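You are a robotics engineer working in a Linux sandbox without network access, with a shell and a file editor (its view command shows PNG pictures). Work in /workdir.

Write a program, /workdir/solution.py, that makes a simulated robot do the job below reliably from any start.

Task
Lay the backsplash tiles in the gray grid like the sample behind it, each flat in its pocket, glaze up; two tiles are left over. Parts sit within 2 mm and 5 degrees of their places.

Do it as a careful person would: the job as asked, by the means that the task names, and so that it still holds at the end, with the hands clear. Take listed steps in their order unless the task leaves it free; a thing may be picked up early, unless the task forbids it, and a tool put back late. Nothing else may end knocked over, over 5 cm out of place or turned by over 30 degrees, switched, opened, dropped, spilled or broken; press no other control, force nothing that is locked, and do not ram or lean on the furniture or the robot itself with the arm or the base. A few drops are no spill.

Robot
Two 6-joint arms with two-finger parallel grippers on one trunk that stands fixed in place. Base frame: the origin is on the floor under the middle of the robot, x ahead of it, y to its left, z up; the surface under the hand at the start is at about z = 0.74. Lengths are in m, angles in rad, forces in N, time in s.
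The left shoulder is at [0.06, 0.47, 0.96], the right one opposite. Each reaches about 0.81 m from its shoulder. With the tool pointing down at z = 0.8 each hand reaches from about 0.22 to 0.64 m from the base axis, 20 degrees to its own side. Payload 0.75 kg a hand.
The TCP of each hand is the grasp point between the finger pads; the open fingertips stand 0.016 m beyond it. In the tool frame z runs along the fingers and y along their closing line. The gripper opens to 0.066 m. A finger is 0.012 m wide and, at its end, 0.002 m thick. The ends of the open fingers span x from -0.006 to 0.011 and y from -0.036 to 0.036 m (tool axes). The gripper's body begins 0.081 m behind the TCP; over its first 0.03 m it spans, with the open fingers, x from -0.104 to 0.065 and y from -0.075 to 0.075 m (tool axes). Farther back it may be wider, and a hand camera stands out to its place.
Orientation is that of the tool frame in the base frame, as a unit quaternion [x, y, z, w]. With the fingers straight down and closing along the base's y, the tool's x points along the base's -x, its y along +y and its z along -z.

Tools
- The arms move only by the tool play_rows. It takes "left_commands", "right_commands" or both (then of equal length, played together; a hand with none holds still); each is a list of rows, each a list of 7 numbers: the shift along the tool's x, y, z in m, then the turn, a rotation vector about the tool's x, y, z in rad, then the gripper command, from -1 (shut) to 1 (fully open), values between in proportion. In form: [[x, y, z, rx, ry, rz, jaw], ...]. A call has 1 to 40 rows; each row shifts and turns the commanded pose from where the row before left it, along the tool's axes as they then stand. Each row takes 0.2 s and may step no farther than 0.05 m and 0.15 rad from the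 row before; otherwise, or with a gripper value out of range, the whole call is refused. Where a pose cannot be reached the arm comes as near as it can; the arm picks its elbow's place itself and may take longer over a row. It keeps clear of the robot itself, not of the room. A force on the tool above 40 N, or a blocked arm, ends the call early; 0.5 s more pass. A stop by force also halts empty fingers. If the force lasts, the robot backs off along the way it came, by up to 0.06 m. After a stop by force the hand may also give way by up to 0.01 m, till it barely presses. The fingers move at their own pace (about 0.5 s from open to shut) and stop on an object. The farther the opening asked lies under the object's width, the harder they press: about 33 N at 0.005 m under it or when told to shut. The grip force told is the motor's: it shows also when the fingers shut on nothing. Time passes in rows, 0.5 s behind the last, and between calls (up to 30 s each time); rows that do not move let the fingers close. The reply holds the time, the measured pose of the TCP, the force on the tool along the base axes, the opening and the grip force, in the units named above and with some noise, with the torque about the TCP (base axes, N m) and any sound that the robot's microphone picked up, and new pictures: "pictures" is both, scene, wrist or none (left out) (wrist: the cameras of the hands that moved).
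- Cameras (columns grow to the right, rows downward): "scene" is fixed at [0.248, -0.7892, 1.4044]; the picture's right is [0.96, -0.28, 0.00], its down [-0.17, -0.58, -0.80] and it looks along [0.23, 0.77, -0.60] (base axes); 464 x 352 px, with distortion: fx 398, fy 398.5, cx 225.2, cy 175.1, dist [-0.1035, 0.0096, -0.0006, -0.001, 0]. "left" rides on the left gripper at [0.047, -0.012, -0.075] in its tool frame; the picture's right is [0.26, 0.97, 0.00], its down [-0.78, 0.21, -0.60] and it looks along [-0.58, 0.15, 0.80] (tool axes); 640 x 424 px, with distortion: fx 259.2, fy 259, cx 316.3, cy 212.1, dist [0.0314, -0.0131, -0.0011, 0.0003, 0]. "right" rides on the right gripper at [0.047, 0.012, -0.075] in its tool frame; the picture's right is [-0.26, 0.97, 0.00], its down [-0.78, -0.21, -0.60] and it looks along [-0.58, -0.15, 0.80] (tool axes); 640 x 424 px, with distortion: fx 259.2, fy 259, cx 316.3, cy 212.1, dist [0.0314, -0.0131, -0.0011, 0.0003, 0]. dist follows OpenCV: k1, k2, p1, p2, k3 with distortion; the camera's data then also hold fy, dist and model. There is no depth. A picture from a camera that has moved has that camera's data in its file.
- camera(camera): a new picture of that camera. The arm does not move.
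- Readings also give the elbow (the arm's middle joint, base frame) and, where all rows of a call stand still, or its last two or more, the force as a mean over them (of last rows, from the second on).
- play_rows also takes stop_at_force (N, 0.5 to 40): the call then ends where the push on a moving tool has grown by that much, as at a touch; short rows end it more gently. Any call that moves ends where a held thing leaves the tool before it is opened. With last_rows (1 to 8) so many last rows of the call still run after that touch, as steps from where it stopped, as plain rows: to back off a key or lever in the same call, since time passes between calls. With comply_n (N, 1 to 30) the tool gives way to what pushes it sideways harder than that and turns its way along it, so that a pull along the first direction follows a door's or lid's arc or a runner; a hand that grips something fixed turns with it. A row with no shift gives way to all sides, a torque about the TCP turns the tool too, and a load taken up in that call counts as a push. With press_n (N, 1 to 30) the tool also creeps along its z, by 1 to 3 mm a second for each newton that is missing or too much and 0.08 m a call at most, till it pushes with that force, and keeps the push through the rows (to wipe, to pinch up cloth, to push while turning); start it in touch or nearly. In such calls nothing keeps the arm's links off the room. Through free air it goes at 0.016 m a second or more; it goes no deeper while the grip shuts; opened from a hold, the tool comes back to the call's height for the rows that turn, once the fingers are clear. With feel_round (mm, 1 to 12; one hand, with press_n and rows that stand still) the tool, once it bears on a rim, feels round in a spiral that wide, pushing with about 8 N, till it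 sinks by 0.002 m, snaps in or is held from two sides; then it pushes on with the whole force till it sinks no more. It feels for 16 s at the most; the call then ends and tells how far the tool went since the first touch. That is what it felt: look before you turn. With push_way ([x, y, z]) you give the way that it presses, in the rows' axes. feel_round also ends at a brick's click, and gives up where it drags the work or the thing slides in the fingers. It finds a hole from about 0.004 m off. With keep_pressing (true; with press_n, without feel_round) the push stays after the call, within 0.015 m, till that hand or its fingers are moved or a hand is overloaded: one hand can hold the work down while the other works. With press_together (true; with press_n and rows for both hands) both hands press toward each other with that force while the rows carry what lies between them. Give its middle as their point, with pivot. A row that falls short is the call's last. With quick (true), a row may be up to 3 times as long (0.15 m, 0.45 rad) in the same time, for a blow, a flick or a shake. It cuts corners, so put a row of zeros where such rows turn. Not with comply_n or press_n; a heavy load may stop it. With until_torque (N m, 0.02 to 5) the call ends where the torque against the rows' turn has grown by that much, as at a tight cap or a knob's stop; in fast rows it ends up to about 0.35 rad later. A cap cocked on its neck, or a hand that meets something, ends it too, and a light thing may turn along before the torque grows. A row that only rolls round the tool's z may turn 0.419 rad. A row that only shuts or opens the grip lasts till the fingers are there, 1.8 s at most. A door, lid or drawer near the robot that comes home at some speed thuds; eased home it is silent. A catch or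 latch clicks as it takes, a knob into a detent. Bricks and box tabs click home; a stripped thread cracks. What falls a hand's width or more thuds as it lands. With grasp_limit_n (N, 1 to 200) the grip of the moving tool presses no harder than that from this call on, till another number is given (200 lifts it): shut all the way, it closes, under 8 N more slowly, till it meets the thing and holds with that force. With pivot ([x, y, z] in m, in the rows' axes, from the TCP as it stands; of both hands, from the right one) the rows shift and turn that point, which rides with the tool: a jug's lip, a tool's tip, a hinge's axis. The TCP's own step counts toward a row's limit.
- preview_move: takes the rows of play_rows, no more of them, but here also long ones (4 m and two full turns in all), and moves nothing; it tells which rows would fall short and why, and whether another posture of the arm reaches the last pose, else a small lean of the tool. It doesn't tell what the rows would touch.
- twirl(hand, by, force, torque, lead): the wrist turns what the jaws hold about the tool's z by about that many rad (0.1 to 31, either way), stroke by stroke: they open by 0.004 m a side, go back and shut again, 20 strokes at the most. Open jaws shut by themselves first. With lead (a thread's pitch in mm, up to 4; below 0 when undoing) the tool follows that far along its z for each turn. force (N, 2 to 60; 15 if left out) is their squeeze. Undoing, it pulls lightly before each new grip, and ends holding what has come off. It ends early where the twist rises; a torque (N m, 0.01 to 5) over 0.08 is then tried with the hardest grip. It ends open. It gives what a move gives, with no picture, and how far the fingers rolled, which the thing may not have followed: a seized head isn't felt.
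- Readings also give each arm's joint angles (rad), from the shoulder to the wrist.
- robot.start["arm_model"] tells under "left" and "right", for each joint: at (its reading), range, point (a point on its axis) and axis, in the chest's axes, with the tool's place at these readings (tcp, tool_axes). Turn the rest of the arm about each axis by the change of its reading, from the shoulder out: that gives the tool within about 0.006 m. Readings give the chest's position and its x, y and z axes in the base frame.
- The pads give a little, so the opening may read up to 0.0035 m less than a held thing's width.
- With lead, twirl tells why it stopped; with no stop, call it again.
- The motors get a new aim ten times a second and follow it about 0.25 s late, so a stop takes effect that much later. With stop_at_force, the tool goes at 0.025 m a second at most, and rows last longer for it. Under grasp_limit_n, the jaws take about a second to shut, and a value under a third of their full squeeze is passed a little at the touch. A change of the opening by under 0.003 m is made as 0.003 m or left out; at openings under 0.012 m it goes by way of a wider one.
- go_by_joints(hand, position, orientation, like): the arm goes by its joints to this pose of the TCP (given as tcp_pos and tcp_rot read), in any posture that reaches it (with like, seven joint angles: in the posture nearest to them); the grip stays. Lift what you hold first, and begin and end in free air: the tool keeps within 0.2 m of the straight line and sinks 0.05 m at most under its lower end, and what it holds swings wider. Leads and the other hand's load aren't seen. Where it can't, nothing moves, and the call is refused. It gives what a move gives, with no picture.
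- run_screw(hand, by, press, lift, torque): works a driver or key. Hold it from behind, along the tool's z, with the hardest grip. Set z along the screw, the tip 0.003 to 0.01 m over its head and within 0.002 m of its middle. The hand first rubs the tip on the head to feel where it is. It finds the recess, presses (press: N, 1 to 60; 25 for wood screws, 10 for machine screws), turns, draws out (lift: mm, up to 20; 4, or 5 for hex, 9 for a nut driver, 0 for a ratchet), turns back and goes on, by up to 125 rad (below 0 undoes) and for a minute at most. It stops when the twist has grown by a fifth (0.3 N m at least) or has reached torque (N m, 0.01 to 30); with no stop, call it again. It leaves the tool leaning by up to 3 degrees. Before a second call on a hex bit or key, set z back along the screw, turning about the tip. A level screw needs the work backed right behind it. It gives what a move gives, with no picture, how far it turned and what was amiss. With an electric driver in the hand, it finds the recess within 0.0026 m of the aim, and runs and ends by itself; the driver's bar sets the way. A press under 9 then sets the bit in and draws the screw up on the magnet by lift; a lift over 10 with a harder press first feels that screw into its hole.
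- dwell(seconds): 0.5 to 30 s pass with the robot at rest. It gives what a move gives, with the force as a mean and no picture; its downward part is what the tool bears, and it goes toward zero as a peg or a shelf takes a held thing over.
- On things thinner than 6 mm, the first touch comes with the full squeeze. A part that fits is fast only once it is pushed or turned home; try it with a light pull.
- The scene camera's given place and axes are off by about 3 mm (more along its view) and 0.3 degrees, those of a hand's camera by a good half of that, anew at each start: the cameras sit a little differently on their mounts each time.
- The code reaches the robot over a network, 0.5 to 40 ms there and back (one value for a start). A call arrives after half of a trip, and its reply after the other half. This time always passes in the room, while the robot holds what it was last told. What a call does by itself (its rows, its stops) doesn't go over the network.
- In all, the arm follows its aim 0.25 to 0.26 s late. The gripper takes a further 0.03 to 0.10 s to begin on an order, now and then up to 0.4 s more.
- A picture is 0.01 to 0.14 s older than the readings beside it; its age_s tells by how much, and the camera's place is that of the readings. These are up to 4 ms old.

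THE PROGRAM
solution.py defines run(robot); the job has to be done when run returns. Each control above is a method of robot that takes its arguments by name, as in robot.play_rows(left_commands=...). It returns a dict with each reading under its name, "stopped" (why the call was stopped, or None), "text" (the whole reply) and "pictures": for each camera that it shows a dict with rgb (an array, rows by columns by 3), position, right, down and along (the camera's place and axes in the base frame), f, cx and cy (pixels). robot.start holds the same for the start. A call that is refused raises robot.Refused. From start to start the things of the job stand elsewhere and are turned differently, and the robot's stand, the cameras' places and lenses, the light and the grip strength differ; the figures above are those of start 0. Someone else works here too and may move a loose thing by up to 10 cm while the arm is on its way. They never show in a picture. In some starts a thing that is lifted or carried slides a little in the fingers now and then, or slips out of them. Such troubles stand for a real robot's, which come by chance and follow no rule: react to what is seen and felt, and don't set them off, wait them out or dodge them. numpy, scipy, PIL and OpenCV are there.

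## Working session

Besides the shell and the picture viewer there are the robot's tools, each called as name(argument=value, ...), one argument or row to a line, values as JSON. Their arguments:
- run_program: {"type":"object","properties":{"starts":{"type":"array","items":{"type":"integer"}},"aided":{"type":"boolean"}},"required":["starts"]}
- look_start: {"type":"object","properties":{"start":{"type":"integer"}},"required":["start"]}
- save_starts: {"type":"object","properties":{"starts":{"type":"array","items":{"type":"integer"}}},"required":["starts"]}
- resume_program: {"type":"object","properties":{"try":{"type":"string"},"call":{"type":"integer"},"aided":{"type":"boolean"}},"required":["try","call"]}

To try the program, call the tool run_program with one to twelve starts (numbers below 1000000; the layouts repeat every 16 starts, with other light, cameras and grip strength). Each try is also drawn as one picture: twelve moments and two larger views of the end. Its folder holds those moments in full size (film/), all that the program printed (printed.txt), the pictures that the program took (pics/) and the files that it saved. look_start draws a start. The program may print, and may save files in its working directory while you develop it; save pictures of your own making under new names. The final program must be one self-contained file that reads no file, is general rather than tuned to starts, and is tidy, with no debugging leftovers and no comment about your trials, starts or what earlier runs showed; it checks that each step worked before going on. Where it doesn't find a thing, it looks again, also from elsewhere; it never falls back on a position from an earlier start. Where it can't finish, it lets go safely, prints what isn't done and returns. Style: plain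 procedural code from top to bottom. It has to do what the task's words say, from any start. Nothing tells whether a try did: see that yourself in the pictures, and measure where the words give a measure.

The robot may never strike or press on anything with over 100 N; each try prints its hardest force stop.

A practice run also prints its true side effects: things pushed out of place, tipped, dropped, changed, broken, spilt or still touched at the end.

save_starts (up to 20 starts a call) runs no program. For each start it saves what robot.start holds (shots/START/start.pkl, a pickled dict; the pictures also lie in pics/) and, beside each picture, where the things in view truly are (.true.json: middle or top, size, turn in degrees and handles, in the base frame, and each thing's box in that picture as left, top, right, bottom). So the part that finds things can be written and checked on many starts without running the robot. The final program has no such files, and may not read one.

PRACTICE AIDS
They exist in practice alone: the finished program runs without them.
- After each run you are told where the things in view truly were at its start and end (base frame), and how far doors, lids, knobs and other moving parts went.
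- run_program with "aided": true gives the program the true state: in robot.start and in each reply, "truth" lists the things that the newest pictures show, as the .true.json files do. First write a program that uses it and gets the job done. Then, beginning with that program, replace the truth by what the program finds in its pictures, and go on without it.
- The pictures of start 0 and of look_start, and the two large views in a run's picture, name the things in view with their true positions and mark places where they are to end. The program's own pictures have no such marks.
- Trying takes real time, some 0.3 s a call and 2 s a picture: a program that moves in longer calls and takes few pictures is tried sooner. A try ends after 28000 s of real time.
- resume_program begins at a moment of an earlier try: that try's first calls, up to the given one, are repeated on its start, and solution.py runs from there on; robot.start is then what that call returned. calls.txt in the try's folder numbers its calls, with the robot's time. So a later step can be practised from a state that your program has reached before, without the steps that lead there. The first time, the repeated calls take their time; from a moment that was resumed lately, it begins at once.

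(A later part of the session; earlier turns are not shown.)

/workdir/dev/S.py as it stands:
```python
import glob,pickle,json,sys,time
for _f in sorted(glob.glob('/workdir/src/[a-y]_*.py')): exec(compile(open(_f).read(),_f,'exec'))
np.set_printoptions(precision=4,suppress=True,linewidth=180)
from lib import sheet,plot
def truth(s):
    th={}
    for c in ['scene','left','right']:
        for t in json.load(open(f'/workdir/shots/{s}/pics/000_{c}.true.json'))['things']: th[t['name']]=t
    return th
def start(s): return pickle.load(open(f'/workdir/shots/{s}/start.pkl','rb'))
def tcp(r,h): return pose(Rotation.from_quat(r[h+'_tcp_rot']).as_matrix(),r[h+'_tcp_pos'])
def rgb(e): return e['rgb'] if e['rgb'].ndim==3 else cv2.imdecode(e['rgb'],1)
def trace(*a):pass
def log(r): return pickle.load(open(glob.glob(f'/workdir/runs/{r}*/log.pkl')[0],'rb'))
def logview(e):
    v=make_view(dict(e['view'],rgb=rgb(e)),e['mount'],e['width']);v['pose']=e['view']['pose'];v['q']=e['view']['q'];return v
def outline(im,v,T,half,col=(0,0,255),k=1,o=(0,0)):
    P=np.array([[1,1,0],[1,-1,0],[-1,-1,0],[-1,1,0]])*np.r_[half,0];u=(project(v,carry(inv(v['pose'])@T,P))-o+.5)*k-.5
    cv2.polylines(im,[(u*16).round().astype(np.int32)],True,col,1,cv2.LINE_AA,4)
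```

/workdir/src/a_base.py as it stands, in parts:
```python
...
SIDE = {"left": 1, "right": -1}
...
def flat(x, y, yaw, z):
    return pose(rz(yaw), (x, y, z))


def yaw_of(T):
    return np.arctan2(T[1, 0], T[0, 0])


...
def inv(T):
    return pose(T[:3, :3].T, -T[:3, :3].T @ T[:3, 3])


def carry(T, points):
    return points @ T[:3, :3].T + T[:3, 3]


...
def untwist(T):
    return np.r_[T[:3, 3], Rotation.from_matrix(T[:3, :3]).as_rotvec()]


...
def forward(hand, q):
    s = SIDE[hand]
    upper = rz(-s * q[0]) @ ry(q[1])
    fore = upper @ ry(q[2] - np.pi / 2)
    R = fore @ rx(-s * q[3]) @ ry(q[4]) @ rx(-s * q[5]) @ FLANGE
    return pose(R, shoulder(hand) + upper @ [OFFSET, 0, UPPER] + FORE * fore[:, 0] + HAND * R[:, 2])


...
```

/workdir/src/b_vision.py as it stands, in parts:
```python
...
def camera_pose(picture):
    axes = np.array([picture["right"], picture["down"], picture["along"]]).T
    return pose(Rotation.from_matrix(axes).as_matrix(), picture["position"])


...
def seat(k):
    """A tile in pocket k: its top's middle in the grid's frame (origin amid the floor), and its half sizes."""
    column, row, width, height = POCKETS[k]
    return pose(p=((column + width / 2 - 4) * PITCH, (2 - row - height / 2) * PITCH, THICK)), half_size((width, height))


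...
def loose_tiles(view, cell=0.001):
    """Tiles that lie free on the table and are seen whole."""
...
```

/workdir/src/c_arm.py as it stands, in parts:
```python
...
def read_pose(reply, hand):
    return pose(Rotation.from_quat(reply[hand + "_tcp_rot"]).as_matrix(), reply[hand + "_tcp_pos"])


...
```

```bash
cd /workdir/dev; python - <<'E'
from S import *
L=log('015_start2');C={c['n']:c for c in pickle.load(open('../runs/015_start2/calls.pkl','rb'))}
np.set_printoptions(precision=2,suppress=True,linewidth=180)
for i in (23,25,26,27,28,29,30,31,32,33,37,38):
    e=L[i];n=int(e['tag']);c=C.get(n-1)
    if c: print(i,n,e['hand'],c['fn'],(e['view']['q']-c['q'])*1000,untwist(inv(c['tool'])@e['view']['pose']@inv(e['mount']))*1000)
def tpose(t): return flat(*t['centre'][:2],np.radians(t['yaw']),t['centre'][2])
P=L[30]['G']@seat(7)[0];part=L[30]['held']['part']
for n in range(116,141):
    if n in C:print(n,C[n]['fn'],untwist(inv(P)@C[n]['tool']@part)*1000)
print(L[19]['G'][:2,3],L[25]['G'][:2,3],L[26]['G'][:2,3],L[27]['G'][:2,3],L[28]['G'][:2,3])
E
```

```text
26 106 left ['follow', 'sight_tile'] [ -5.96  -2.88   1.87   8.74  -2.05 -12.33] [ 1.05 -2.38  0.01  0.46 -2.68 -0.87]
28 119 left ['settle', 'lay'] [-4.31 -8.05 13.71  1.42 -6.37 -3.32] [ 0.97 -2.47 -0.14 -0.29 -1.3   0.83]
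29 127 left ['follow', 'lay'] [-4.31 -8.3  15.95  0.17 -8.24 -0.5 ] [ 0.66 -2.6   0.23 -0.14 -0.95 -0.47]
30 142 left ['follow', 'lay'] [-3.21 -6.86 11.78 -1.03 -3.93  0.77] [ 0.7  -2.32 -0.2   1.78 -0.75 -1.08]
31 157 left ['follow', 'lay'] [-4.23 -5.03  8.74  2.45 -3.24 -2.32] [ 0.72 -2.41  0.28  0.59 -2.4  -1.41]
32 172 left ['follow', 'lay'] [-3.89 -4.4   7.99  0.3  -3.34 -1.96] [ 0.88 -2.36  0.35  1.28 -0.89 -0.21]
33 187 left ['follow', 'lay'] [-3.64 -6.79 11.41  1.44 -4.36 -2.4 ] [ 0.73 -2.19 -0.13  0.36 -1.75  0.11]
38 228 right ['settle', 'lay'] [-1.79 -1.85  1.78  0.61 -0.97 -1.62] [ 0.87  0.45 -0.31  0.71 -0.24  0.44]
116 ['follow', 'lay'] [-0.22 -0.49 17.96 -8.71  6.84 -2.9 ]
117 ['follow', 'lay'] [ 2.95 -2.14 10.54 -7.51 -1.29 -3.01]
118 ['settle', 'lay'] [ 0.81 -1.56  8.23 -8.35  9.33  1.73]
120 ['settle', 'lay'] [ 1.16  0.15  8.53  4.78  6.34 -5.4 ]
121 ['settle', 'lay'] [ 0.31 -1.1   5.23 -8.39  9.4   1.69]
122 ['settle', 'lay'] [ 1.1  -0.28  7.43 -1.14  7.93 -0.62]
123 ['sink', 'lay'] [ 0.5  -0.33  5.48  1.44 12.67  2.67]
124 ['sink', 'lay'] [ 0.53 -0.43  5.38  1.44 12.67  2.67]
125 ['sink', 'lay'] [ 0.54 -0.4   5.28  5.49 11.32  3.88]
126 ['follow', 'lay'] [ 0.15 -0.24  5.4  -1.38 10.35  5.86]
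128 ['settle', 'lay'] [ 1.08 -0.16  6.15  0.68  4.36  1.91]
129 ['settle', 'lay'] [1.15 0.02 8.23 1.07 6.81 6.58]
130 ['settle', 'lay'] [-0.5  -0.26  5.46  1.15 14.59  2.58]
131 ['settle', 'lay'] [ 0.18  0.71  6.36  2.22 13.24 13.53]
132 ['settle', 'lay'] [ 0.53  0.28  7.07  0.92 13.05 11.11]
133 ['settle', 'lay'] [ 0.57  0.18  7.17  0.92 13.05 11.11]
134 ['settle', 'lay'] [ 1.54 -2.07  8.37 -4.64  5.47 -1.68]
135 ['settle', 'lay'] [ 1.41 -2.    8.27 -5.23  5.37  0.18]
136 ['settle', 'lay'] [ 0.78 -1.46  6.34 -3.62  7.56  0.67]
137 ['settle', 'lay'] [0.69 0.07 6.81 0.8  8.71 6.51]
138 ['sink', 'lay'] [0.33 0.5  5.09 4.57 9.27 7.64]
139 ['sink', 'lay'] [0.49 0.32 5.12 3.5  7.24 5.24]
140 ['sink', 'lay'] [0.57 0.14 5.01 5.53 6.94 5.45]
[ 0.47 -0.07] [ 0.47 -0.07] [ 0.47 -0.07] [ 0.47 -0.07] [ 0.47 -0.07]
```

```bash
cd /workdir/dev; python - <<'E'
from S import *
np.set_printoptions(precision=2,suppress=True,linewidth=180)
for r in ['013_start9','013_start4','015_start0','015_start2','015_start3','015_start5','015_start6','015_start7']:
    L=log(r);C={c['n']:c for c in pickle.load(open(f'../runs/{r}/calls.pkl','rb'))}
    st=start(int(r.split('start')[1]))
    for h in SIDE:
        D=np.array([untwist(inv(forward(h,C[int(e['tag'])-1]['q']))@forward(h,e['view']['q']))*1000 for e in L if e['hand']==h and int(e['tag'])-1 in C])
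        print(r,h,len(D),np.median(D,0),D.std(0),'nominal',(inv(read_pose(st,h))@camera_pose(st['pictures'][h]))[:3,3]*1000)
print(st['text'][:1500]); print(st['pictures']['left'].keys())
E
grep -n "camera(" *.py | head
```

```text
013_start9 left 10 [ 0.51 -1.22 -0.12 -0.65 -0.56  1.4 ] [0.48 0.35 0.27 0.52 0.85 0.99] nominal [ 46.51 -11.78 -75.25]
013_start9 right 39 [-0.02  0.08 -0.31  0.13 -1.06 -0.66] [0.2  0.22 0.16 0.99 1.01 0.89] nominal [ 46.82  12.72 -75.08]
013_start4 left 5 [-0.43 -1.27  0.04 -2.38  0.37  1.18] [0.32 0.34 0.14 0.54 0.46 0.73] nominal [ 47.46 -11.88 -75.39]
013_start4 right 31 [ 0.53  0.19  0.17 -2.16  0.35 -0.22] [0.34 0.3  0.21 0.93 0.97 0.7 ] nominal [ 46.66  12.68 -75.32]
015_start0 left 11 [-1.44  1.03 -0.28 -2.74 -0.19 -0.44] [0.4  0.35 0.16 0.75 1.3  0.69] nominal [ 48.2  -12.14 -75.06]
015_start0 right 35 [ 0.07 -0.47 -0.41  0.66 -2.21 -0.1 ] [0.22 0.33 0.19 1.14 1.4  0.97] nominal [ 47.19  12.84 -74.69]
015_start2 left 18 [ 0.6  -2.33  0.21  0.53 -1.47 -0.62] [0.44 0.43 0.34 0.9  1.16 0.7 ] nominal [ 46.46 -11.43 -75.18]
015_start2 right 24 [ 0.06  0.51 -0.22  1.19 -0.9   0.31] [0.39 0.33 0.2  0.74 1.02 0.89] nominal [ 46.85  12.03 -74.93]
015_start3 left 4 [ 0.03 -1.93 -0.2  -1.62 -1.45  0.74] [0.53 0.25 0.2  0.44 0.6  0.26] nominal [ 46.48 -11.42 -75.35]
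015_start3 right 43 [-0.29  0.73 -0.14  0.11 -0.67 -0.16] [0.23 0.24 0.18 0.98 0.82 0.78] nominal [ 46.96  12.13 -75.13]
015_start5 left 78 [ 1.9   0.52  0.58  2.13 -1.65  0.04] [0.36 0.43 0.24 0.94 0.8  0.88] nominal [ 45.98 -13.08 -75.44]
015_start5 right 58 [-0.72  0.39 -0.28  1.84  0.15 -0.35] [0.27 0.24 0.18 0.99 0.92 0.84] nominal [ 47.43  11.83 -75.06]
015_start6 left 6 [ 0.94  0.52  0.38  1.79  0.13 -0.67] [0.62 0.68 0.33 0.51 1.2  0.69] nominal [ 46.81 -13.19 -75.38]
015_start6 right 34 [-0.95 -0.3  -0.02  3.65  1.74  0.89] [0.25 0.25 0.12 1.28 1.15 0.7 ] nominal [ 47.76  12.13 -75.17]
015_start7 left 27 [ 1.19 -0.35  0.3  -1.58  0.24  1.14] [0.3  0.36 0.21 0.81 0.86 0.78] nominal [ 46.28 -12.72 -75.44]
015_start7 right 17 [-0.56  0.46 -0.21 -1.7  -0.22 -1.61] [0.18 0.29 0.18 1.17 1.13 0.8 ] nominal [ 47.35  12.32 -75.07]
clock: 0.0
left_tcp_pos: [0.3511, 0.2277, 1.0705]
left_tcp_rot: [0.003, 1.0, 0.007, -0.007]
left_wrist_force: [0.0, 0.4, 0.1]
left_torque: [-0.04, 0.06, 0.02]
left_grip_width: 0.0661
left_gripper_force: 0.0
left_joint angles: [0.695, 0.079, 0.0, 1.44, 0.0, 1.644, 0.689]
left_elbow: [0.124, 0.4171, 1.254]
right_tcp_pos: [0.3446, -0.0696, 1.0229]
right_tcp_rot: [-0.004, 1.0, -0.009, -0.007]
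right_wrist_force: [-0.5, 0.0, 1.0]
right_torque: [-0.02, -0.02, -0.02]
right_grip_width: 0.0661
right_gripper_force: 0.0
right_joint angles: [0.953, 0.506, 0.0, 0.969, 0.002, 1.691, 0.944]
right_elbow: [0.174, -0.3088, 1.194]
chest position: [-0.0, 0.0001, 0.9598]
chest axes: [[1.0, -0.0004, 0.0], [0.0004, 1.0, 0.0], [0.0, 0.0, 1.0]]
dict_keys(['position', 'right', 'down', 'along', 'f', 'cx', 'cy', 'fy', 'dist', 'model', 'age_s', 'rgb'])
e3.py:17:    r=robot.camera(camera='right');print(r.keys(),r['text'])
```

```bash
cd /workdir/dev; python - <<'E'
from S import *
np.set_printoptions(precision=2,suppress=True,linewidth=180)
for r in ['013_start9','015_start0','015_start2','015_start5','015_start7']:
    L=log(r);C={c['n']:c for c in pickle.load(open(f'../runs/{r}/calls.pkl','rb'))}
    for h in SIDE:
        E=[e for e in L if e['hand']==h and int(e['tag'])-1 in C]
        T=[forward(h,C[int(e['tag'])-1]['q']) for e in E]
        D=np.array([untwist(inv(t)@forward(h,e['view']['q']))*1000 for e,t in zip(E,T)])
        A=np.vstack([np.c_[np.eye(3),t[:3,:3].T] for t in T]);y=D[:,:3].ravel()
        x=np.linalg.solve(A.T@A+1e-2*np.eye(6),A.T@y)
        print(r,h,len(D),'std',D[:,:3].std(0),'fit',x,'res',(y-A@x).reshape(-1,3).std(0),'hdg sd',np.std([yaw_of(t) for t in T]).round(2))
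E
sed -n 1,40p e3.py; cat ../runs/005*/printed.txt | head -30 | cut -c1-600; cat ../shots/2/pics/000_left.json; ls ../runs/015_start2/pics | head
```

```text
013_start9 left 10 std [0.48 0.35 0.27] fit [ 0.64 -0.74 -0.06  0.07  0.76 -0.06] res [0.1  0.11 0.12] hdg sd 1.0
013_start9 right 39 std [0.2  0.22 0.16] fit [ 0.29 -0.17 -0.61  0.31 -0.17 -0.41] res [0.15 0.15 0.15] hdg sd 1.01
015_start0 left 11 std [0.4  0.35 0.16] fit [-1.18 -0.1  -0.45 -1.11  0.13 -0.23] res [0.13 0.13 0.14] hdg sd 0.49
015_start0 right 35 std [0.22 0.33 0.19] fit [ 0.08 -0.32 -0.88  0.03  0.41 -0.46] res [0.14 0.15 0.17] hdg sd 1.31
015_start2 left 18 std [0.44 0.43 0.34] fit [ 0.71 -1.07 -0.38  0.67  1.17 -0.49] res [0.24 0.17 0.28] hdg sd 0.47
015_start2 right 24 std [0.39 0.33 0.2 ] fit [ 0.48  0.33 -1.35  0.41 -0.35 -1.2 ] res [0.13 0.17 0.15] hdg sd 1.26
015_start5 left 78 std [0.36 0.43 0.24] fit [ 1.15  0.51 -0.23  1.05 -0.21 -0.43] res [0.16 0.14 0.18] hdg sd 0.57
015_start5 right 58 std [0.27 0.24 0.18] fit [-0.3   0.59 -0.49 -0.21 -0.39 -0.35] res [0.14 0.15 0.14] hdg sd 1.09
015_start7 left 27 std [0.3  0.36 0.21] fit [ 0.34  0.34  1.03  0.77 -0.36  1.05] res [0.18 0.16 0.18] hdg sd 0.92
015_start7 right 17 std [0.18 0.29 0.18] fit [-0.4   0.26 -0.11 -0.1  -0.36 -0.  ] res [0.13 0.15 0.16] hdg sd 0.93
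def run(robot):
    x=X(robot);h='right'
    g=[t for t in robot.start['truth'] if 'grid' in t['name']][0];G=np.array(g['centre'])
    x.line('left',[0.25,0.38,1.0]);x.line(h,[0.36,-0.12,0.97])
    p=G+[-0.01,-0.02,0.07];q0=ik(h,p,att(0,0.45));x.goq(h,q0)
    def show(t,r):
        q=np.delete(r[h+'_joint angles'],2)
        print(f'{t:8}',r['clock'],((x.qc(h)-q0)*1000).round().astype(int),((q-q0)*1000).round().astype(int),((r[h+'_tcp_pos']-p)*1000).round(1),r[h+'_wrist_force'],r[h+'_torque'])
    for i in range(14): show('dwell',robot.dwell(seconds=0.5))
    for i in range(4): show('dwell5',robot.dwell(seconds=5))
    for i in range(12): show('zero1',x.play(h,[],hold=1))
    for i in range(6): show('zero8',x.play(h,[],hold=8))
    for i in range(6): show('dwell',robot.dwell(seconds=0.5))
    for i in range(8):
        x.jaw[h]=[.6,1][i%2];show('jaw',x.play(h,[],hold=1))
    for i in range(6): show('left',x.line('left',[0.25,0.38+.01*(i%2),1.0]))
    r=robot.camera(camera='right');print(r.keys(),r['text'])
    for i in range(8):
        x.line(h,p+[0,0,.02]);show('down',x.line(h,p,step=.002))
    for i in range(8):
        x.line(h,p+[0,0,.02]);show('downf',x.line(h,p,step=.02))
    for i in range(8):
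        x.line(h,p+[0,0,.02])
        show('dither',x.play(h,[fk(h,q0+np.array([.012,.02,.02,.02,.02,.02])*(1-k/10)*(-1)**k) for k in range(11) for _ in range(2)]))
    x.save()
dwell    11.9 [0 0 0 0 0 0] [-6 -5  0  7 10  2] [ 1.1 -3.2  2.3] [-6.0, -8.5, 0.7] [0.13, 0.0, -0.01]
dwell    12.9 [0 0 0 0 0 0] [-4 -5  0  7 10  2] [ 1.1 -3.   2.4] [-6.0, -8.2, 1.1] [0.09, -0.01, -0.05]
dwell    14.0 [0 0 0 0 0 0] [-4 -5 -2  7 10  2] [ 0.9 -2.7  2.4] [-5.0, -7.8, -0.8] [0.09, 0.01, -0.06]
dwell    15.0 [0 0 0 0 0 0] [-4 -5 -2  7 10  2] [ 0.9 -2.6  2.5] [-5.1, -6.2, 0.1] [0.07, 0.0, -0.06]
dwell    16.0 [0 0 0 0 0 0] [-4 -3 -4  7 10  2] [ 0.9 -2.4  2.5] [-5.0, -6.2, 1.0] [0.09, 0.05, -0.06]
dwell    17.0 [0 0 0 0 0 0] [-4 -3 -4  7 10  2] [ 0.9 -2.3  2.5] [-4.7, -5.7, 1.3] [0.08, 0.0, -0.08]
dwell    18.1 [0 0 0 0 0 0] [-4 -3 -4  7 10  2] [ 0.9 -2.2  2.6] [-4.5, -5.6, 1.1] [0.1, 0.03, 0.02]
dwell    19.1 [0 0 0 0 0 0] [-4 -3 -4  7 10  2] [ 0.9 -2.2  2.4] [-4.2, -6.4, 0.9] [0.09, 0.01, -0.08]
dwell    20.1 [0 0 0 0 0 0] [-4 -3 -6  7 10  2] [ 0.9 -2.   2.4] [-3.8, -5.5, 1.7] [0.07, 0.05, -0.04]
dwell    21.1 [0 0 0 0 0 0] [-4 -3 -6  7 10  2] [ 0.9 -1.9  2.4] [-3.4, -4.8, -0.2] [0.05, 0.02, -0.07]
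dwell    22.2 [0 0 0 0 0 0] [-4 -3 -6  7 10  2] [ 0.9 -1.8  2.4] [-3.6, -5.9, 0.8] [0.05, 0.04, -0.06]
dwell    23.2 [0 0 0 0 0 0] [-4 -1 -6  7 10  2] [ 0.9 -1.7  2.4] [-3.5, -3.7, 1.1] [0.05, 0.0, -0.05]
dwell    24.2 [0 0 0 0 0 0] [-4 -1 -6  7 10  2] [ 0.9 -1.7  2.4] [-2.3, -4.4, 0.0] [0.08, 0.03, -0.04]
dwell    25.2 [0 0 0 0 0 0] [-4 -1 -7  7 10  2] [ 0.7 -1.4  2.7] [-3.0, -2.9, 1.1] [0.09, -0.01, -0.02]
dwell5   30.8 [0 0 0 0 0 0] [-2 -1 -7  7 10  2] [ 0.6 -1.   2.5] [-3.2, -3.4, 0.3] [0.05, 0.03, -0.04]
dwell5   36.3 [0 0 0 0 0 0] [-2  1 -9  5 10  2] [ 0.6 -1.   2.4] [-2.6, -2.7, 1.0] [0.02, 0.02, -0.04]
dwell5   41.8 [0 0 0 0 0 0] [-2  1 -9  5 10  0] [ 0.4 -0.8  2.2] [-2.1, -2.2, 0.7] [0.0, -0.01, -0.03]
dwell5   47.3 [0 0 0 0 0 0] [ -1   2 -11   5  10   0] [ 0.3 -0.7  1.9] [-1.0, -1.4, 0.8] [0.03, 0.04, -0.05]
zero1    48.0 [0 0 0 0 0 0] [ -1   2 -11   5  10   0] [ 0.3 -0.7  1.9] [-1.4, -1.7, 0.1] [0.03, -0.01, -0.01]
zero1    48.8 [0 0 0 0 0 0] [ -1   2 -11   5  10   0] [ 0.3 -0.7  1.9] [-0.1, -1.7, 0.7] [0.0, 0.03, -0.06]
zero1    49.5 [0 0 0 0 0 0] [ -1   2 -11   5  10   0] [ 0.5 -0.5  1.7] [-1.4, -1.4, 0.1] [0.01, 0.02, -0.08]
zero1    50.2 [0 0 0 0 0 0] [ -1   2 -11   5  10   0] [ 0.4 -0.5  1.7] [-1.5, -1.6, 0.6] [0.03, 0.02, -0.02]
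zero1    51.0 [0 0 0 0 0 0] [ -1   2 -11   5  10   0] [ 0.4 -0.5  1.7] [-1.0, -1.5, 1.2] [0.04, -0.02, -0.03]
zero1    51.7 [0 0 0 0 0 0] [ -1   2 -11   5  10   0] [ 0.4 -0.5  1.6] [-0.7, -2.0, 1.2] [0.03, 0.03, 0.0]
zero1    52.4 [0 0 0 0 0 0] [ -1   2 -11   5  10   0] [ 0.4 -0.5  1.6] [0.8, 1.7, 0.7] [-0.06, 0.09, -0.01]
zero1    53.1 [0 0 0 0 0 0] [ -1   2 -11   5  10   0] [ 0.4 -0.5  1.5] [1.1, 1.4, 0.5] [-0.05, 0.04, -0.07]
zero1    53.9 [0 0 0 0 0 0] [-1  2 -9  5 10  0] [ 0.4 -0.5  1.4] [0.1, 0.6, 0.4] [-0.01, 0.07, -0.07]
zero1    54.6 [0 0 0 0 0 0] [-1  2 -9  5 10  0] [ 0.3 -0.5  1.4] [1.0, 0.0, -0.2] [-0.03, 0.07, -0.07]
zero1    55.3 [0 0 0 0 0 0] [-1  2 -9  5 10  0] [ 0.3 -0.6  1.3] [1.4, 0.7, 0.3] [-0.07, 0.05, -0.07]
zero1    56.0 [0 0 0 0 0 0] [-1  2 -9  5 10  0] [ 0.3 -0.6  1.2] [-0.3, 0.1, -0.1] [-0.05, 0.04, -0.06]
{"position": [0.2877, 0.1043, 1.1132], "right": [-0.2518, 0.9675, 0.0219], "down": [0.7864, 0.1913, 0.5874], "along": [0.5641, 0.1651, -0.809], "f": 259.2, "cx": 316.3, "cy": 212.1, "fy": 259.0, "dist": [0.0314, -0.0131, -0.0011, 0.0003, 0], "model": "radial", "age_s": 0.026}000_left.json
000_left.png
000_right.json
000_right.png
000_scene.json
000_scene.png
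001_right.json
001_right.png
002_left.json
002_left.png
```

```bash
cd /workdir; grep -h "dict_keys" -A12 runs/005*/printed.txt | cut -c1-700 | head -20; python - <<'E'
import sys;sys.path.insert(0,'dev')
from S import *
np.set_printoptions(precision=2,suppress=True,linewidth=180)
# start readings: tcp vs forward(joint angles)
for s in range(16):
    st=start(s)
    print(s,*[(read_pose(st,h)[:3,3]-forward(h,np.delete(st[h+'_joint angles'],2))[:3,3])*1000 for h in SIDE],*[(camera_pose(st['pictures'][h])[:3,3]-carry(read_pose(st,h),np.array([.047,-.012*SIDE[h],-.075])))*1000 for h in SIDE])
E
```

```text
dict_keys(['stopped', 'text', 'taken', 'truth', 'pictures']) taken
down     93.5 [0 0 0 0 0 0] [ -1   1 -16   5  12  -4] [0.7 1.1 4. ] [0.4, 0.3, 0.6] [-0.04, 0.07, 0.02]
down     98.0 [0 0 0 0 0 0] [ -1  -1 -11   5   8  -2] [0.6 0.8 4.2] [1.7, 2.3, 1.8] [-0.08, 0.11, -0.01]
down     102.4 [0 0 0 0 0 0] [ -1  -3 -14   5  10  -2] [0.7 1.5 5.8] [-1.1, 0.0, 1.8] [-0.04, 0.08, 0.04]
down     106.9 [0 0 0 0 0 0] [  1  -3 -13   5  10   0] [0.4 1.2 5.7] [2.4, 1.9, 1.9] [-0.05, 0.09, 0.02]
down     111.3 [0 0 0 0 0 0] [  1  -5 -13   5  12  -2] [0.4 1.3 6.7] [0.1, 0.0, 0.5] [-0.03, 0.11, 0.01]
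down     115.8 [0 0 0 0 0 0] [ 1 -8 -6  4  8  2] [0.  0.8 6.1] [1.2, 0.1, 2.1] [-0.05, 0.09, 0.02]
down     120.2 [0 0 0 0 0 0] [ 1 -8 -2  4  8  2] [-0.9  0.1  4.8] [2.6, 2.7, 0.8] [-0.04, 0.07, 0.0]
down     124.7 [0 0 0 0 0 0] [  1 -15   1   4   6   3] [-0.8  0.8  8.1] [1.5, 1.4, 1.3] [-0.03, 0.07, 0.0]
downf    127.3 [0 0 0 0 0 0] [  3 -13   3   4   6   2] [-1.2  0.2  6.9] [0.0, -0.2, 1.3] [-0.07, 0.06, 0.0]
downf    130.0 [0 0 0 0 0 0] [  3 -13   0   4   8   2] [-1.2  0.6  7.9] [2.8, 1.7, 1.7] [-0.07, 0.09, -0.02]
downf    132.6 [0 0 0 0 0 0] [  3 -13   0   4  10   3] [-1.2  0.7  7.7] [-0.6, -0.5, 2.0] [-0.06, 0.11, 0.02]
downf    135.3 [0 0 0 0 0 0] [  3 -13   0   4   6   3] [-1.2  1.1  7.4] [2.6, 2.4, 2.1] [-0.03, 0.09, 0.0]
0 [ 0.21  0.27 -0.24] [ 0.01 -0.26 -0.29] [-1.2  -0.13  0.08] [-0.2   0.83 -0.32]
1 [-0.49 -0.05  0.32] [ 0.18 -0.32  0.46] [-0.13 -1.98  0.  ] [-0.65  0.44 -0.15]
2 [-0.36 -0.08 -0.24] [ 0.03 -0.56  0.25] [0.55 0.57 0.18] [ 0.15  0.03 -0.07]
3 [-0.27  0.17 -0.54] [ 0.03 -0.3  -0.23] [0.52 0.57 0.36] [0.05 0.13 0.13]
4 [ 0.15  0.65 -0.32] [-0.72 -0.67 -0.47] [-0.45  0.12  0.39] [0.34 0.68 0.31]
5 [-0.14  0.42 -0.13] [-0.2  -0.13  0.39] [ 1.02 -1.09  0.41] [-0.43 -0.17  0.07]
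6 [0.06 0.2  0.37] [-0.22 -0.29  0.08] [ 0.2  -1.2   0.36] [-0.75  0.13  0.18]
7 [0.15 0.29 0.29] [ 0.15 -0.59  0.52] [ 0.72 -0.73  0.42] [-0.35  0.32  0.07]
8 [-0.27 -0.23  0.24] [-0.11 -0.84  0.1 ] [-0.91  0.22  0.11] [0.3  0.73 0.18]
9 [-0.22  0.52  0.55] [ 0.13 -0.47  0.48] [0.5  0.22 0.25] [0.17 0.73 0.07]
10 [-0.05  0.52  0.44] [-0.13 -0.61 -0.25] [ 0.42  0.66 -0.  ] [0.25 0.13 0.17]
11 [-0.31 -0.17  0.13] [ 0.18 -0.3   0.39] [-1.08  0.26  0.13] [-0.03  0.78 -0.01]
12 [-0.1   0.28  0.64] [-0.16 -0.25  0.28] [-0.93 -0.37  0.16] [0.17 0.72 0.28]
13 [ 0.16 -0.07 -0.43] [-0.15  0.17  0.07] [ 0.62 -0.67  0.41] [-0.38  0.03  0.47]
14 [-0.38  0.45  0.27] [-0.67  0.2  -0.13] [-1.05 -0.03  0.23] [0.12 0.38 0.2 ]
15 [ 0.11  0.12 -0.46] [-0.36 -0.39 -0.02] [ 1.22 -0.33  0.37] [-0.15  0.13 -0.22]
```

```bash
cd /workdir; awk -F'[][ ]' '$2>=97 && $2<=135' runs/015_start7/trace.txt | cut -c1-200; grep study runs/015_start7/trace.txt | cut -c1-100; cd dev; python - <<'E'
from S import *
np.set_printoptions(precision=3,suppress=True,linewidth=180)
for r in ('015_start6','015_start7','015_start2'):
    L=log(r);e=L[26];th=L[19]['truth']
    for t in e['tiles']:
        c=min((x for x in th.values()),key=lambda x:np.linalg.norm(np.array(x['centre'][:2])-t['pose'][:2,3]))
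        d=(t['pose'][:2,3]-c['centre'][:2])*1000
        if abs(d).max()>8 or 'tile' not in c['name'] or r[-1]=='7':print(r,t['pocket'],t['pose'][:2,3],t['half']*2,t['looks'],c['name'],d.round())
E
```

```text
[97 p26] now [-2.37  2.84 -0.52  0.03  0.74  2.83]
[97 p26] ===== small yellow tile ('left', array([0.01, 0.01]), (1.0), (1.3), True)
[97 p26] travel 0 0 32
[101 p27] first False 0.25 [0.   0.   0.86 0.14] [11.44  6.38 -0.99  0.05 -0.03  7.41]
[101 p27] travel 0 0 39
[106 p28] travel 0 0 33
[110 p29] travel 0 0 25
[114 p30] travel 0 0 7
[117 p31] travel 0 0 5
[120 p32] travel 0 0 8
[123 p33] travel 0 0 5
[126 p34] travel 0 0 30
[130 p35] travel 0 0 26
[134 p36] travel 0 0 6
[9 p3] study (-1.6, 0.6, 0.22) ((397), (0.95))
[12 p4] study (-2.2, 0.1, 0.26) ((258), (0.97))
[15 p5] study (-0.2, 0.1, 0.28) ((246), (0.87))
[18 p6] study (0.0, 0.7, 0.24) ((450), (0.98))
[21 p7] study (0.7, 0.35, 0.24) ((395), (0.95))
[25 p8] study (0.62, 0.22, -0.6, 0.6, 0.27) ((494), (0.98))
[28 p9] study (0.45, 0.2, -0.9, 0.4, 0.28) None
[31 p10] study (0.54, 0.36, -0.5, 0.45, 0.28) ((226), (0.98))
[36 p11] study (-1.6, 0.6, 0.22) ((373), (0.88))
[39 p12] study (-2.2, 0.1, 0.26) ((285), (0.93))
[42 p13] study (-0.2, 0.1, 0.28) ((253), (0.91))
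[45 p14] study (0.0, 0.7, 0.24) ((469), (0.99))
[48 p15] study (0.7, 0.35, 0.24) ((397), (0.99))
[52 p16] study (0.62, 0.22, -0.6, 0.6, 0.27) ((500), (0.98))
[55 p17] study (0.45, 0.2, -0.9, 0.4, 0.28) None
[58 p18] study (0.54, 0.36, -0.5, 0.45, 0.28) ((210), (0.98))
015_start6 8 [0.318 0.001] [0.025 0.025] [-1.101  0.631  0.126] square teal tile [ -67. -126.]
015_start6 None [ 0.436 -0.06 ] [0.081 0.025] [-0.243 -0.027  0.199] laying grid [-47.   0.]
015_start6 None [ 0.455 -0.095] [0.025 0.025] [-0.248 -0.018  0.191] laying grid [-28. -35.]
015_start6 None [ 0.42  -0.114] [0.025 0.025] [-0.25  -0.015  0.182] laying grid [-63. -54.]
015_start6 None [ 0.412 -0.142] [0.025 0.025] [-0.247 -0.016  0.19 ] laying grid [-71. -82.]
015_start7 10 [ 0.479 -0.165] [0.025 0.025] [0.227 0.518 0.054] small teal tile [-2.  2.]
015_start7 6 [ 0.553 -0.186] [0.053 0.053] [-0.25  -0.037 -0.227] square black tile [-0.  2.]
015_start7 5 [ 0.433 -0.311] [0.053 0.025] [-0.406 -0.005  0.277] short white tile [ 6. -8.]
015_start7 9 [ 0.626 -0.339] [0.081 0.025] [-0.745 -0.112  0.073] long brown tile [ 4. -8.]
015_start7 7 [0.466 0.281] [0.053 0.025] [ 0.398  0.667 -0.047] short brown tile [ 77. -16.]
015_start7 2 [0.413 0.159] [0.053 0.053] [0.315 0.619 0.022] square teal tile [-3.  2.]
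015_start7 11 [0.594 0.344] [0.025 0.025] [-0.463  0.029  0.284] small cream tile [-5.  3.]
015_start7 None [0.636 0.277] [0.025 0.025] [-0.423 -0.017  0.302] small white tile [-4.  2.]
015_start7 8 [0.596 0.23 ] [0.025 0.025] [-1.241  0.592  0.127] small yellow tile [10. -6.]
015_start7 None [0.675 0.182] [0.053 0.053] [-0.995 -0.135 -0.025] square brown tile [10. -8.]
015_start7 4 [0.59  0.161] [0.053 0.053] [-0.423 -0.011  0.302] square white tile [ 8. -9.]
015_start7 0 [ 0.395 -0.182] [0.081 0.053] [-0.478  0.023  0.28 ] large cream tile [-2.  3.]
015_start7 3 [ 0.558 -0.287] [0.053 0.025] [-0.238 -0.038 -0.233] short black tile [ 5. -8.]
015_start7 None [0.581 0.24 ] [0.025 0.025] [-1.094  0.504  0.17 ] small yellow tile [-5.  4.]
015_start7 None [0.49  0.186] [0.053 0.025] [0.282 0.581 0.045] short teal tile [-3.  2.]
015_start7 None [0.577 0.174] [0.053 0.053] [-0.397 -0.004  0.302] square white tile [-5.  4.]
015_start7 None [0.663 0.194] [0.053 0.053] [-0.793 -0.137  0.072] square brown tile [-2.  4.]
015_start7 1 [0.385 0.299] [0.053 0.025] [-0.955 -0.149  0.006] short brown tile [-4.  2.]
015_start2 5 [ 0.375 -0.061] [0.053 0.025] [-0.278 -0.01   0.202] laying grid [-96.   8.]
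015_start2 8 [ 0.509 -0.094] [0.025 0.025] [-1.008  0.542  0.132] laying grid [ 38. -25.]
015_start2 4 [ 0.413 -0.073] [0.053 0.053] [-0.27  -0.014  0.203] laying grid [-58.  -4.]
```

```bash
cd /workdir/dev; cat > t12.py <<'E'
from S import *
np.set_printoptions(precision=2,suppress=True,linewidth=180)
L=log(sys.argv[1])
for i in eval(sys.argv[2]):
    e=L[i];v=logview(e);th=L[i+1]['truth'];out=[]
    for t in loose_tiles(v):
        c=min((x for x in th.values()),key=lambda x:np.linalg.norm(np.array(x['centre'][:2])-t['pose'][:2,3]))
        out.append((c['name'][:-5],*((t['pose'][:2,3]-c['centre'][:2])*1000).round().astype(int).tolist()))
    print(i,e['hand'][0],e['view']['q'],out)
E
python t12.py 015_start7 "[7,8,9,15,16,17,18,19,20,21,22,23,25,26,27,28,29]"
```

```text
7 r [0.37 0.35 1.68 0.3  0.54 2.72] [('small teal', 3, -10), ('square black', 3, -10), ('large cream', 4, -10), ('short black', 3, -10), ('short white', 5, -9)]
8 r [0.55 0.1  1.91 0.23 0.77 2.66] [('small teal', 3, -9), ('large cream', 3, -9), ('short black', 4, -9), ('long brown', 4, -8)]
9 r [0.16 0.1  1.93 0.27 0.72 2.65] [('small teal', 2, -10), ('square black', 1, -9), ('short black', 2, -9), ('short white', 4, -10), ('long brown', 2, -8)]
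15 l [0.36 0.36 1.67 0.3  0.51 2.68] [('short brown', -5, 2), ('small yellow', -5, 3), ('short teal', -4, 2), ('square brown', -4, 3), ('square white', -5, 4)]
16 l [0.54 0.1  1.9  0.23 0.75 2.63] [('small cream', -6, 2), ('short brown', -4, 2), ('small yellow', -5, 4), ('short teal', -4, 3), ('square teal', -4, 2)]
17 l [0.15 0.1  1.92 0.26 0.69 2.62] [('small cream', -5, 3), ('short brown', -4, 2), ('small yellow', -5, 4), ('short teal', -4, 3), ('square teal', -4, 2)]
18 l [ 0.78  0.99  0.67 -0.51  0.67 -2.45] [('long brown', 0, 1)]
19 l [0.51 0.52 1.96 2.9  0.24 0.18] [('short teal', -3, 2), ('square brown', -2, 2), ('square white', -4, 2)]
20 l [ 0.87  0.74  1.52 -1.21  0.79 -1.2 ] [('small yellow', -4, 3), ('square brown', -2, 4), ('square white', -5, 2)]
21 l [0.16 0.77 1.46 1.18 0.93 1.13] [('small yellow', -5, 4), ('square white', -5, 4)]
22 l [ 1.01  0.59  1.84 -1.28  0.84 -0.95] [('square white', -6, 2), ('square teal', -3, 2)]
23 l [0.16 0.56 1.9  1.34 0.85 0.86] [('short teal', -5, 2), ('square white', -5, 4), ('square teal', -4, 2)]
25 l [0.57 0.8  1.07 0.63 1.   1.83] [('small yellow', -5, 3), ('square white', -5, 2), ('square teal', -4, 3)]
26 l [ 0.36  0.8   1.32 -0.25  0.41 -2.73] [('small white', -4, 3), ('small yellow', -4, 3)]
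27 l [0.38 0.46 1.63 0.23 0.54 2.75] [('short brown', -5, 2), ('small white', -5, 3), ('short teal', -4, 2), ('small yellow', -4, 3), ('square white', -4, 4)]
28 l [ 0.7   0.48  1.43 -0.58  0.95 -1.87] [('small cream', -5, 2), ('small white', -5, 2), ('small yellow', -5, 3), ('square brown', -3, 3), ('square white', -5, 3), ('square teal', -4, 2)]
29 l [0.11 0.56 1.29 0.66 1.15 1.6 ] [('small cream', -4, 2), ('small white', -5, 3), ('small yellow', -4, 4), ('square brown', -4, 3), ('square white', -4, 4), ('square teal', -4, 2)]
```

```bash
cd /workdir/dev; python t12.py 015_start7 "[0,1,2,3,4,5,6,10,11,12,13,14]"; python - <<'E'
from S import *
L=log('015_start7')
for i in range(0,27):print(i,L[i]['truth']['short teal tile']['centre'],end='; ')
print()
for i in (10,11,18,19,20,22,24,26): print(i,[(t['pose'][:2,3].round(3).tolist()) for t in L[i]['tiles'] if t['looks'][0]>0.1 and t['half'][0]>t['half'][1]+.01])
E
```

```text
0 r [0.95 0.5  0.97 0.   1.69 0.94] [('square teal', -15, 1), ('small teal', -17, 1), ('square black', -23, 4), ('large cream', -15, 0), ('short white', -14, 3)]
1 l [ 0.69  0.08  1.44 -0.    1.64  0.69] [('small cream', -6, -25), ('short brown', -3, -19), ('small white', -7, -25), ('small yellow', -6, -23), ('short teal', -4, -21), ('square brown', -4, -25), ('square white', -7, -23), ('square teal', -5, -20)]
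2 r [0.53 0.86 0.93 0.63 1.13 1.86] [('small teal', 9, -8), ('square black', 9, -8)]
3 r [0.74 0.76 0.85 0.15 1.54 1.67] [('small teal', 6, -10), ('square black', 7, -9), ('short white', 6, -8), ('long brown', 7, -10)]
4 r [ 0.77  0.69  0.92 -0.02  1.46 -2.57] [('short teal', 6, -9), ('square teal', 6, -9), ('small teal', 5, -10)]
5 r [ 1.03  0.8   1.05 -0.67  1.03 -1.81] [('small cream', 9, -11), ('small white', 8, -11), ('small yellow', 8, -8), ('square brown', 9, -9), ('square white', 7, -10), ('square black', 8, -10)]
6 r [ 0.91  0.87  0.73 -0.31  1.57 -1.53] [('square brown', 8, -8), ('square teal', 7, -7), ('small teal', 6, -9), ('large cream', 6, -7)]
10 l [0.57 0.94 0.78 0.55 1.15 1.95] [('small yellow', 3, -8), ('short teal', 3, -7), ('square white', 3, -7)]
11 l [0.76 0.81 0.76 0.14 1.54 1.68] [('small cream', -3, 5), ('small white', -2, 5), ('small yellow', -2, 5), ('short teal', -2, 2), ('square brown', -1, 4), ('square white', -4, 2), ('square teal', -2, 2)]
12 l [ 0.79  0.73  0.85 -0.02  1.47 -2.56] [('short teal', -2, 4), ('small teal', 0, 3), ('large cream', 0, 4)]
13 l [ 1.06  0.86  0.94 -0.67  1.04 -1.84] [('square black', -1, 2), ('long brown', 0, 1)]
14 l [ 0.93  0.92  0.63 -0.32  1.58 -1.54] [('square teal', -3, 2), ('large cream', -1, 3)]
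0 [0.493, 0.184, 0.746]; 1 [0.493, 0.184, 0.746]; 2 [0.493, 0.184, 0.746]; 3 [0.493, 0.184, 0.746]; 4 [0.493, 0.184, 0.746]; 5 [0.493, 0.184, 0.746]; 6 [0.493, 0.184, 0.746]; 7 [0.493, 0.184, 0.746]; 8 [0.493, 0.184, 0.746]; 9 [0.493, 0.184, 0.746]; 10 [0.493, 0.184, 0.746]; 11 [0.493, 0.184, 0.746]; 12 [0.493, 0.184, 0.746]; 13 [0.493, 0.184, 0.746]; 14 [0.493, 0.184, 0.746]; 15 [0.493, 0.184, 0.746]; 16 [0.493, 0.184, 0.746]; 17 [0.493, 0.184, 0.746]; 18 [0.493, 0.184, 0.746]; 19 [0.493, 0.184, 0.746]; 20 [0.493, 0.184, 0.746]; 21 [0.471, 0.279, 0.746]; 22 [0.471, 0.279, 0.746]; 23 [0.471, 0.279, 0.746]; 24 [0.471, 0.279, 0.746]; 25 [0.471, 0.279, 0.746]; 26 [0.471, 0.279, 0.746]; 
10 [[0.502, 0.178]]
11 [[0.502, 0.178]]
18 [[0.502, 0.178], [0.489, 0.187]]
19 [[0.502, 0.178], [0.489, 0.187]]
20 [[0.502, 0.178], [0.49, 0.186]]
22 [[0.502, 0.178], [0.49, 0.186]]
24 [[0.466, 0.281], [0.49, 0.186]]
26 [[0.466, 0.281], [0.49, 0.186]]
```

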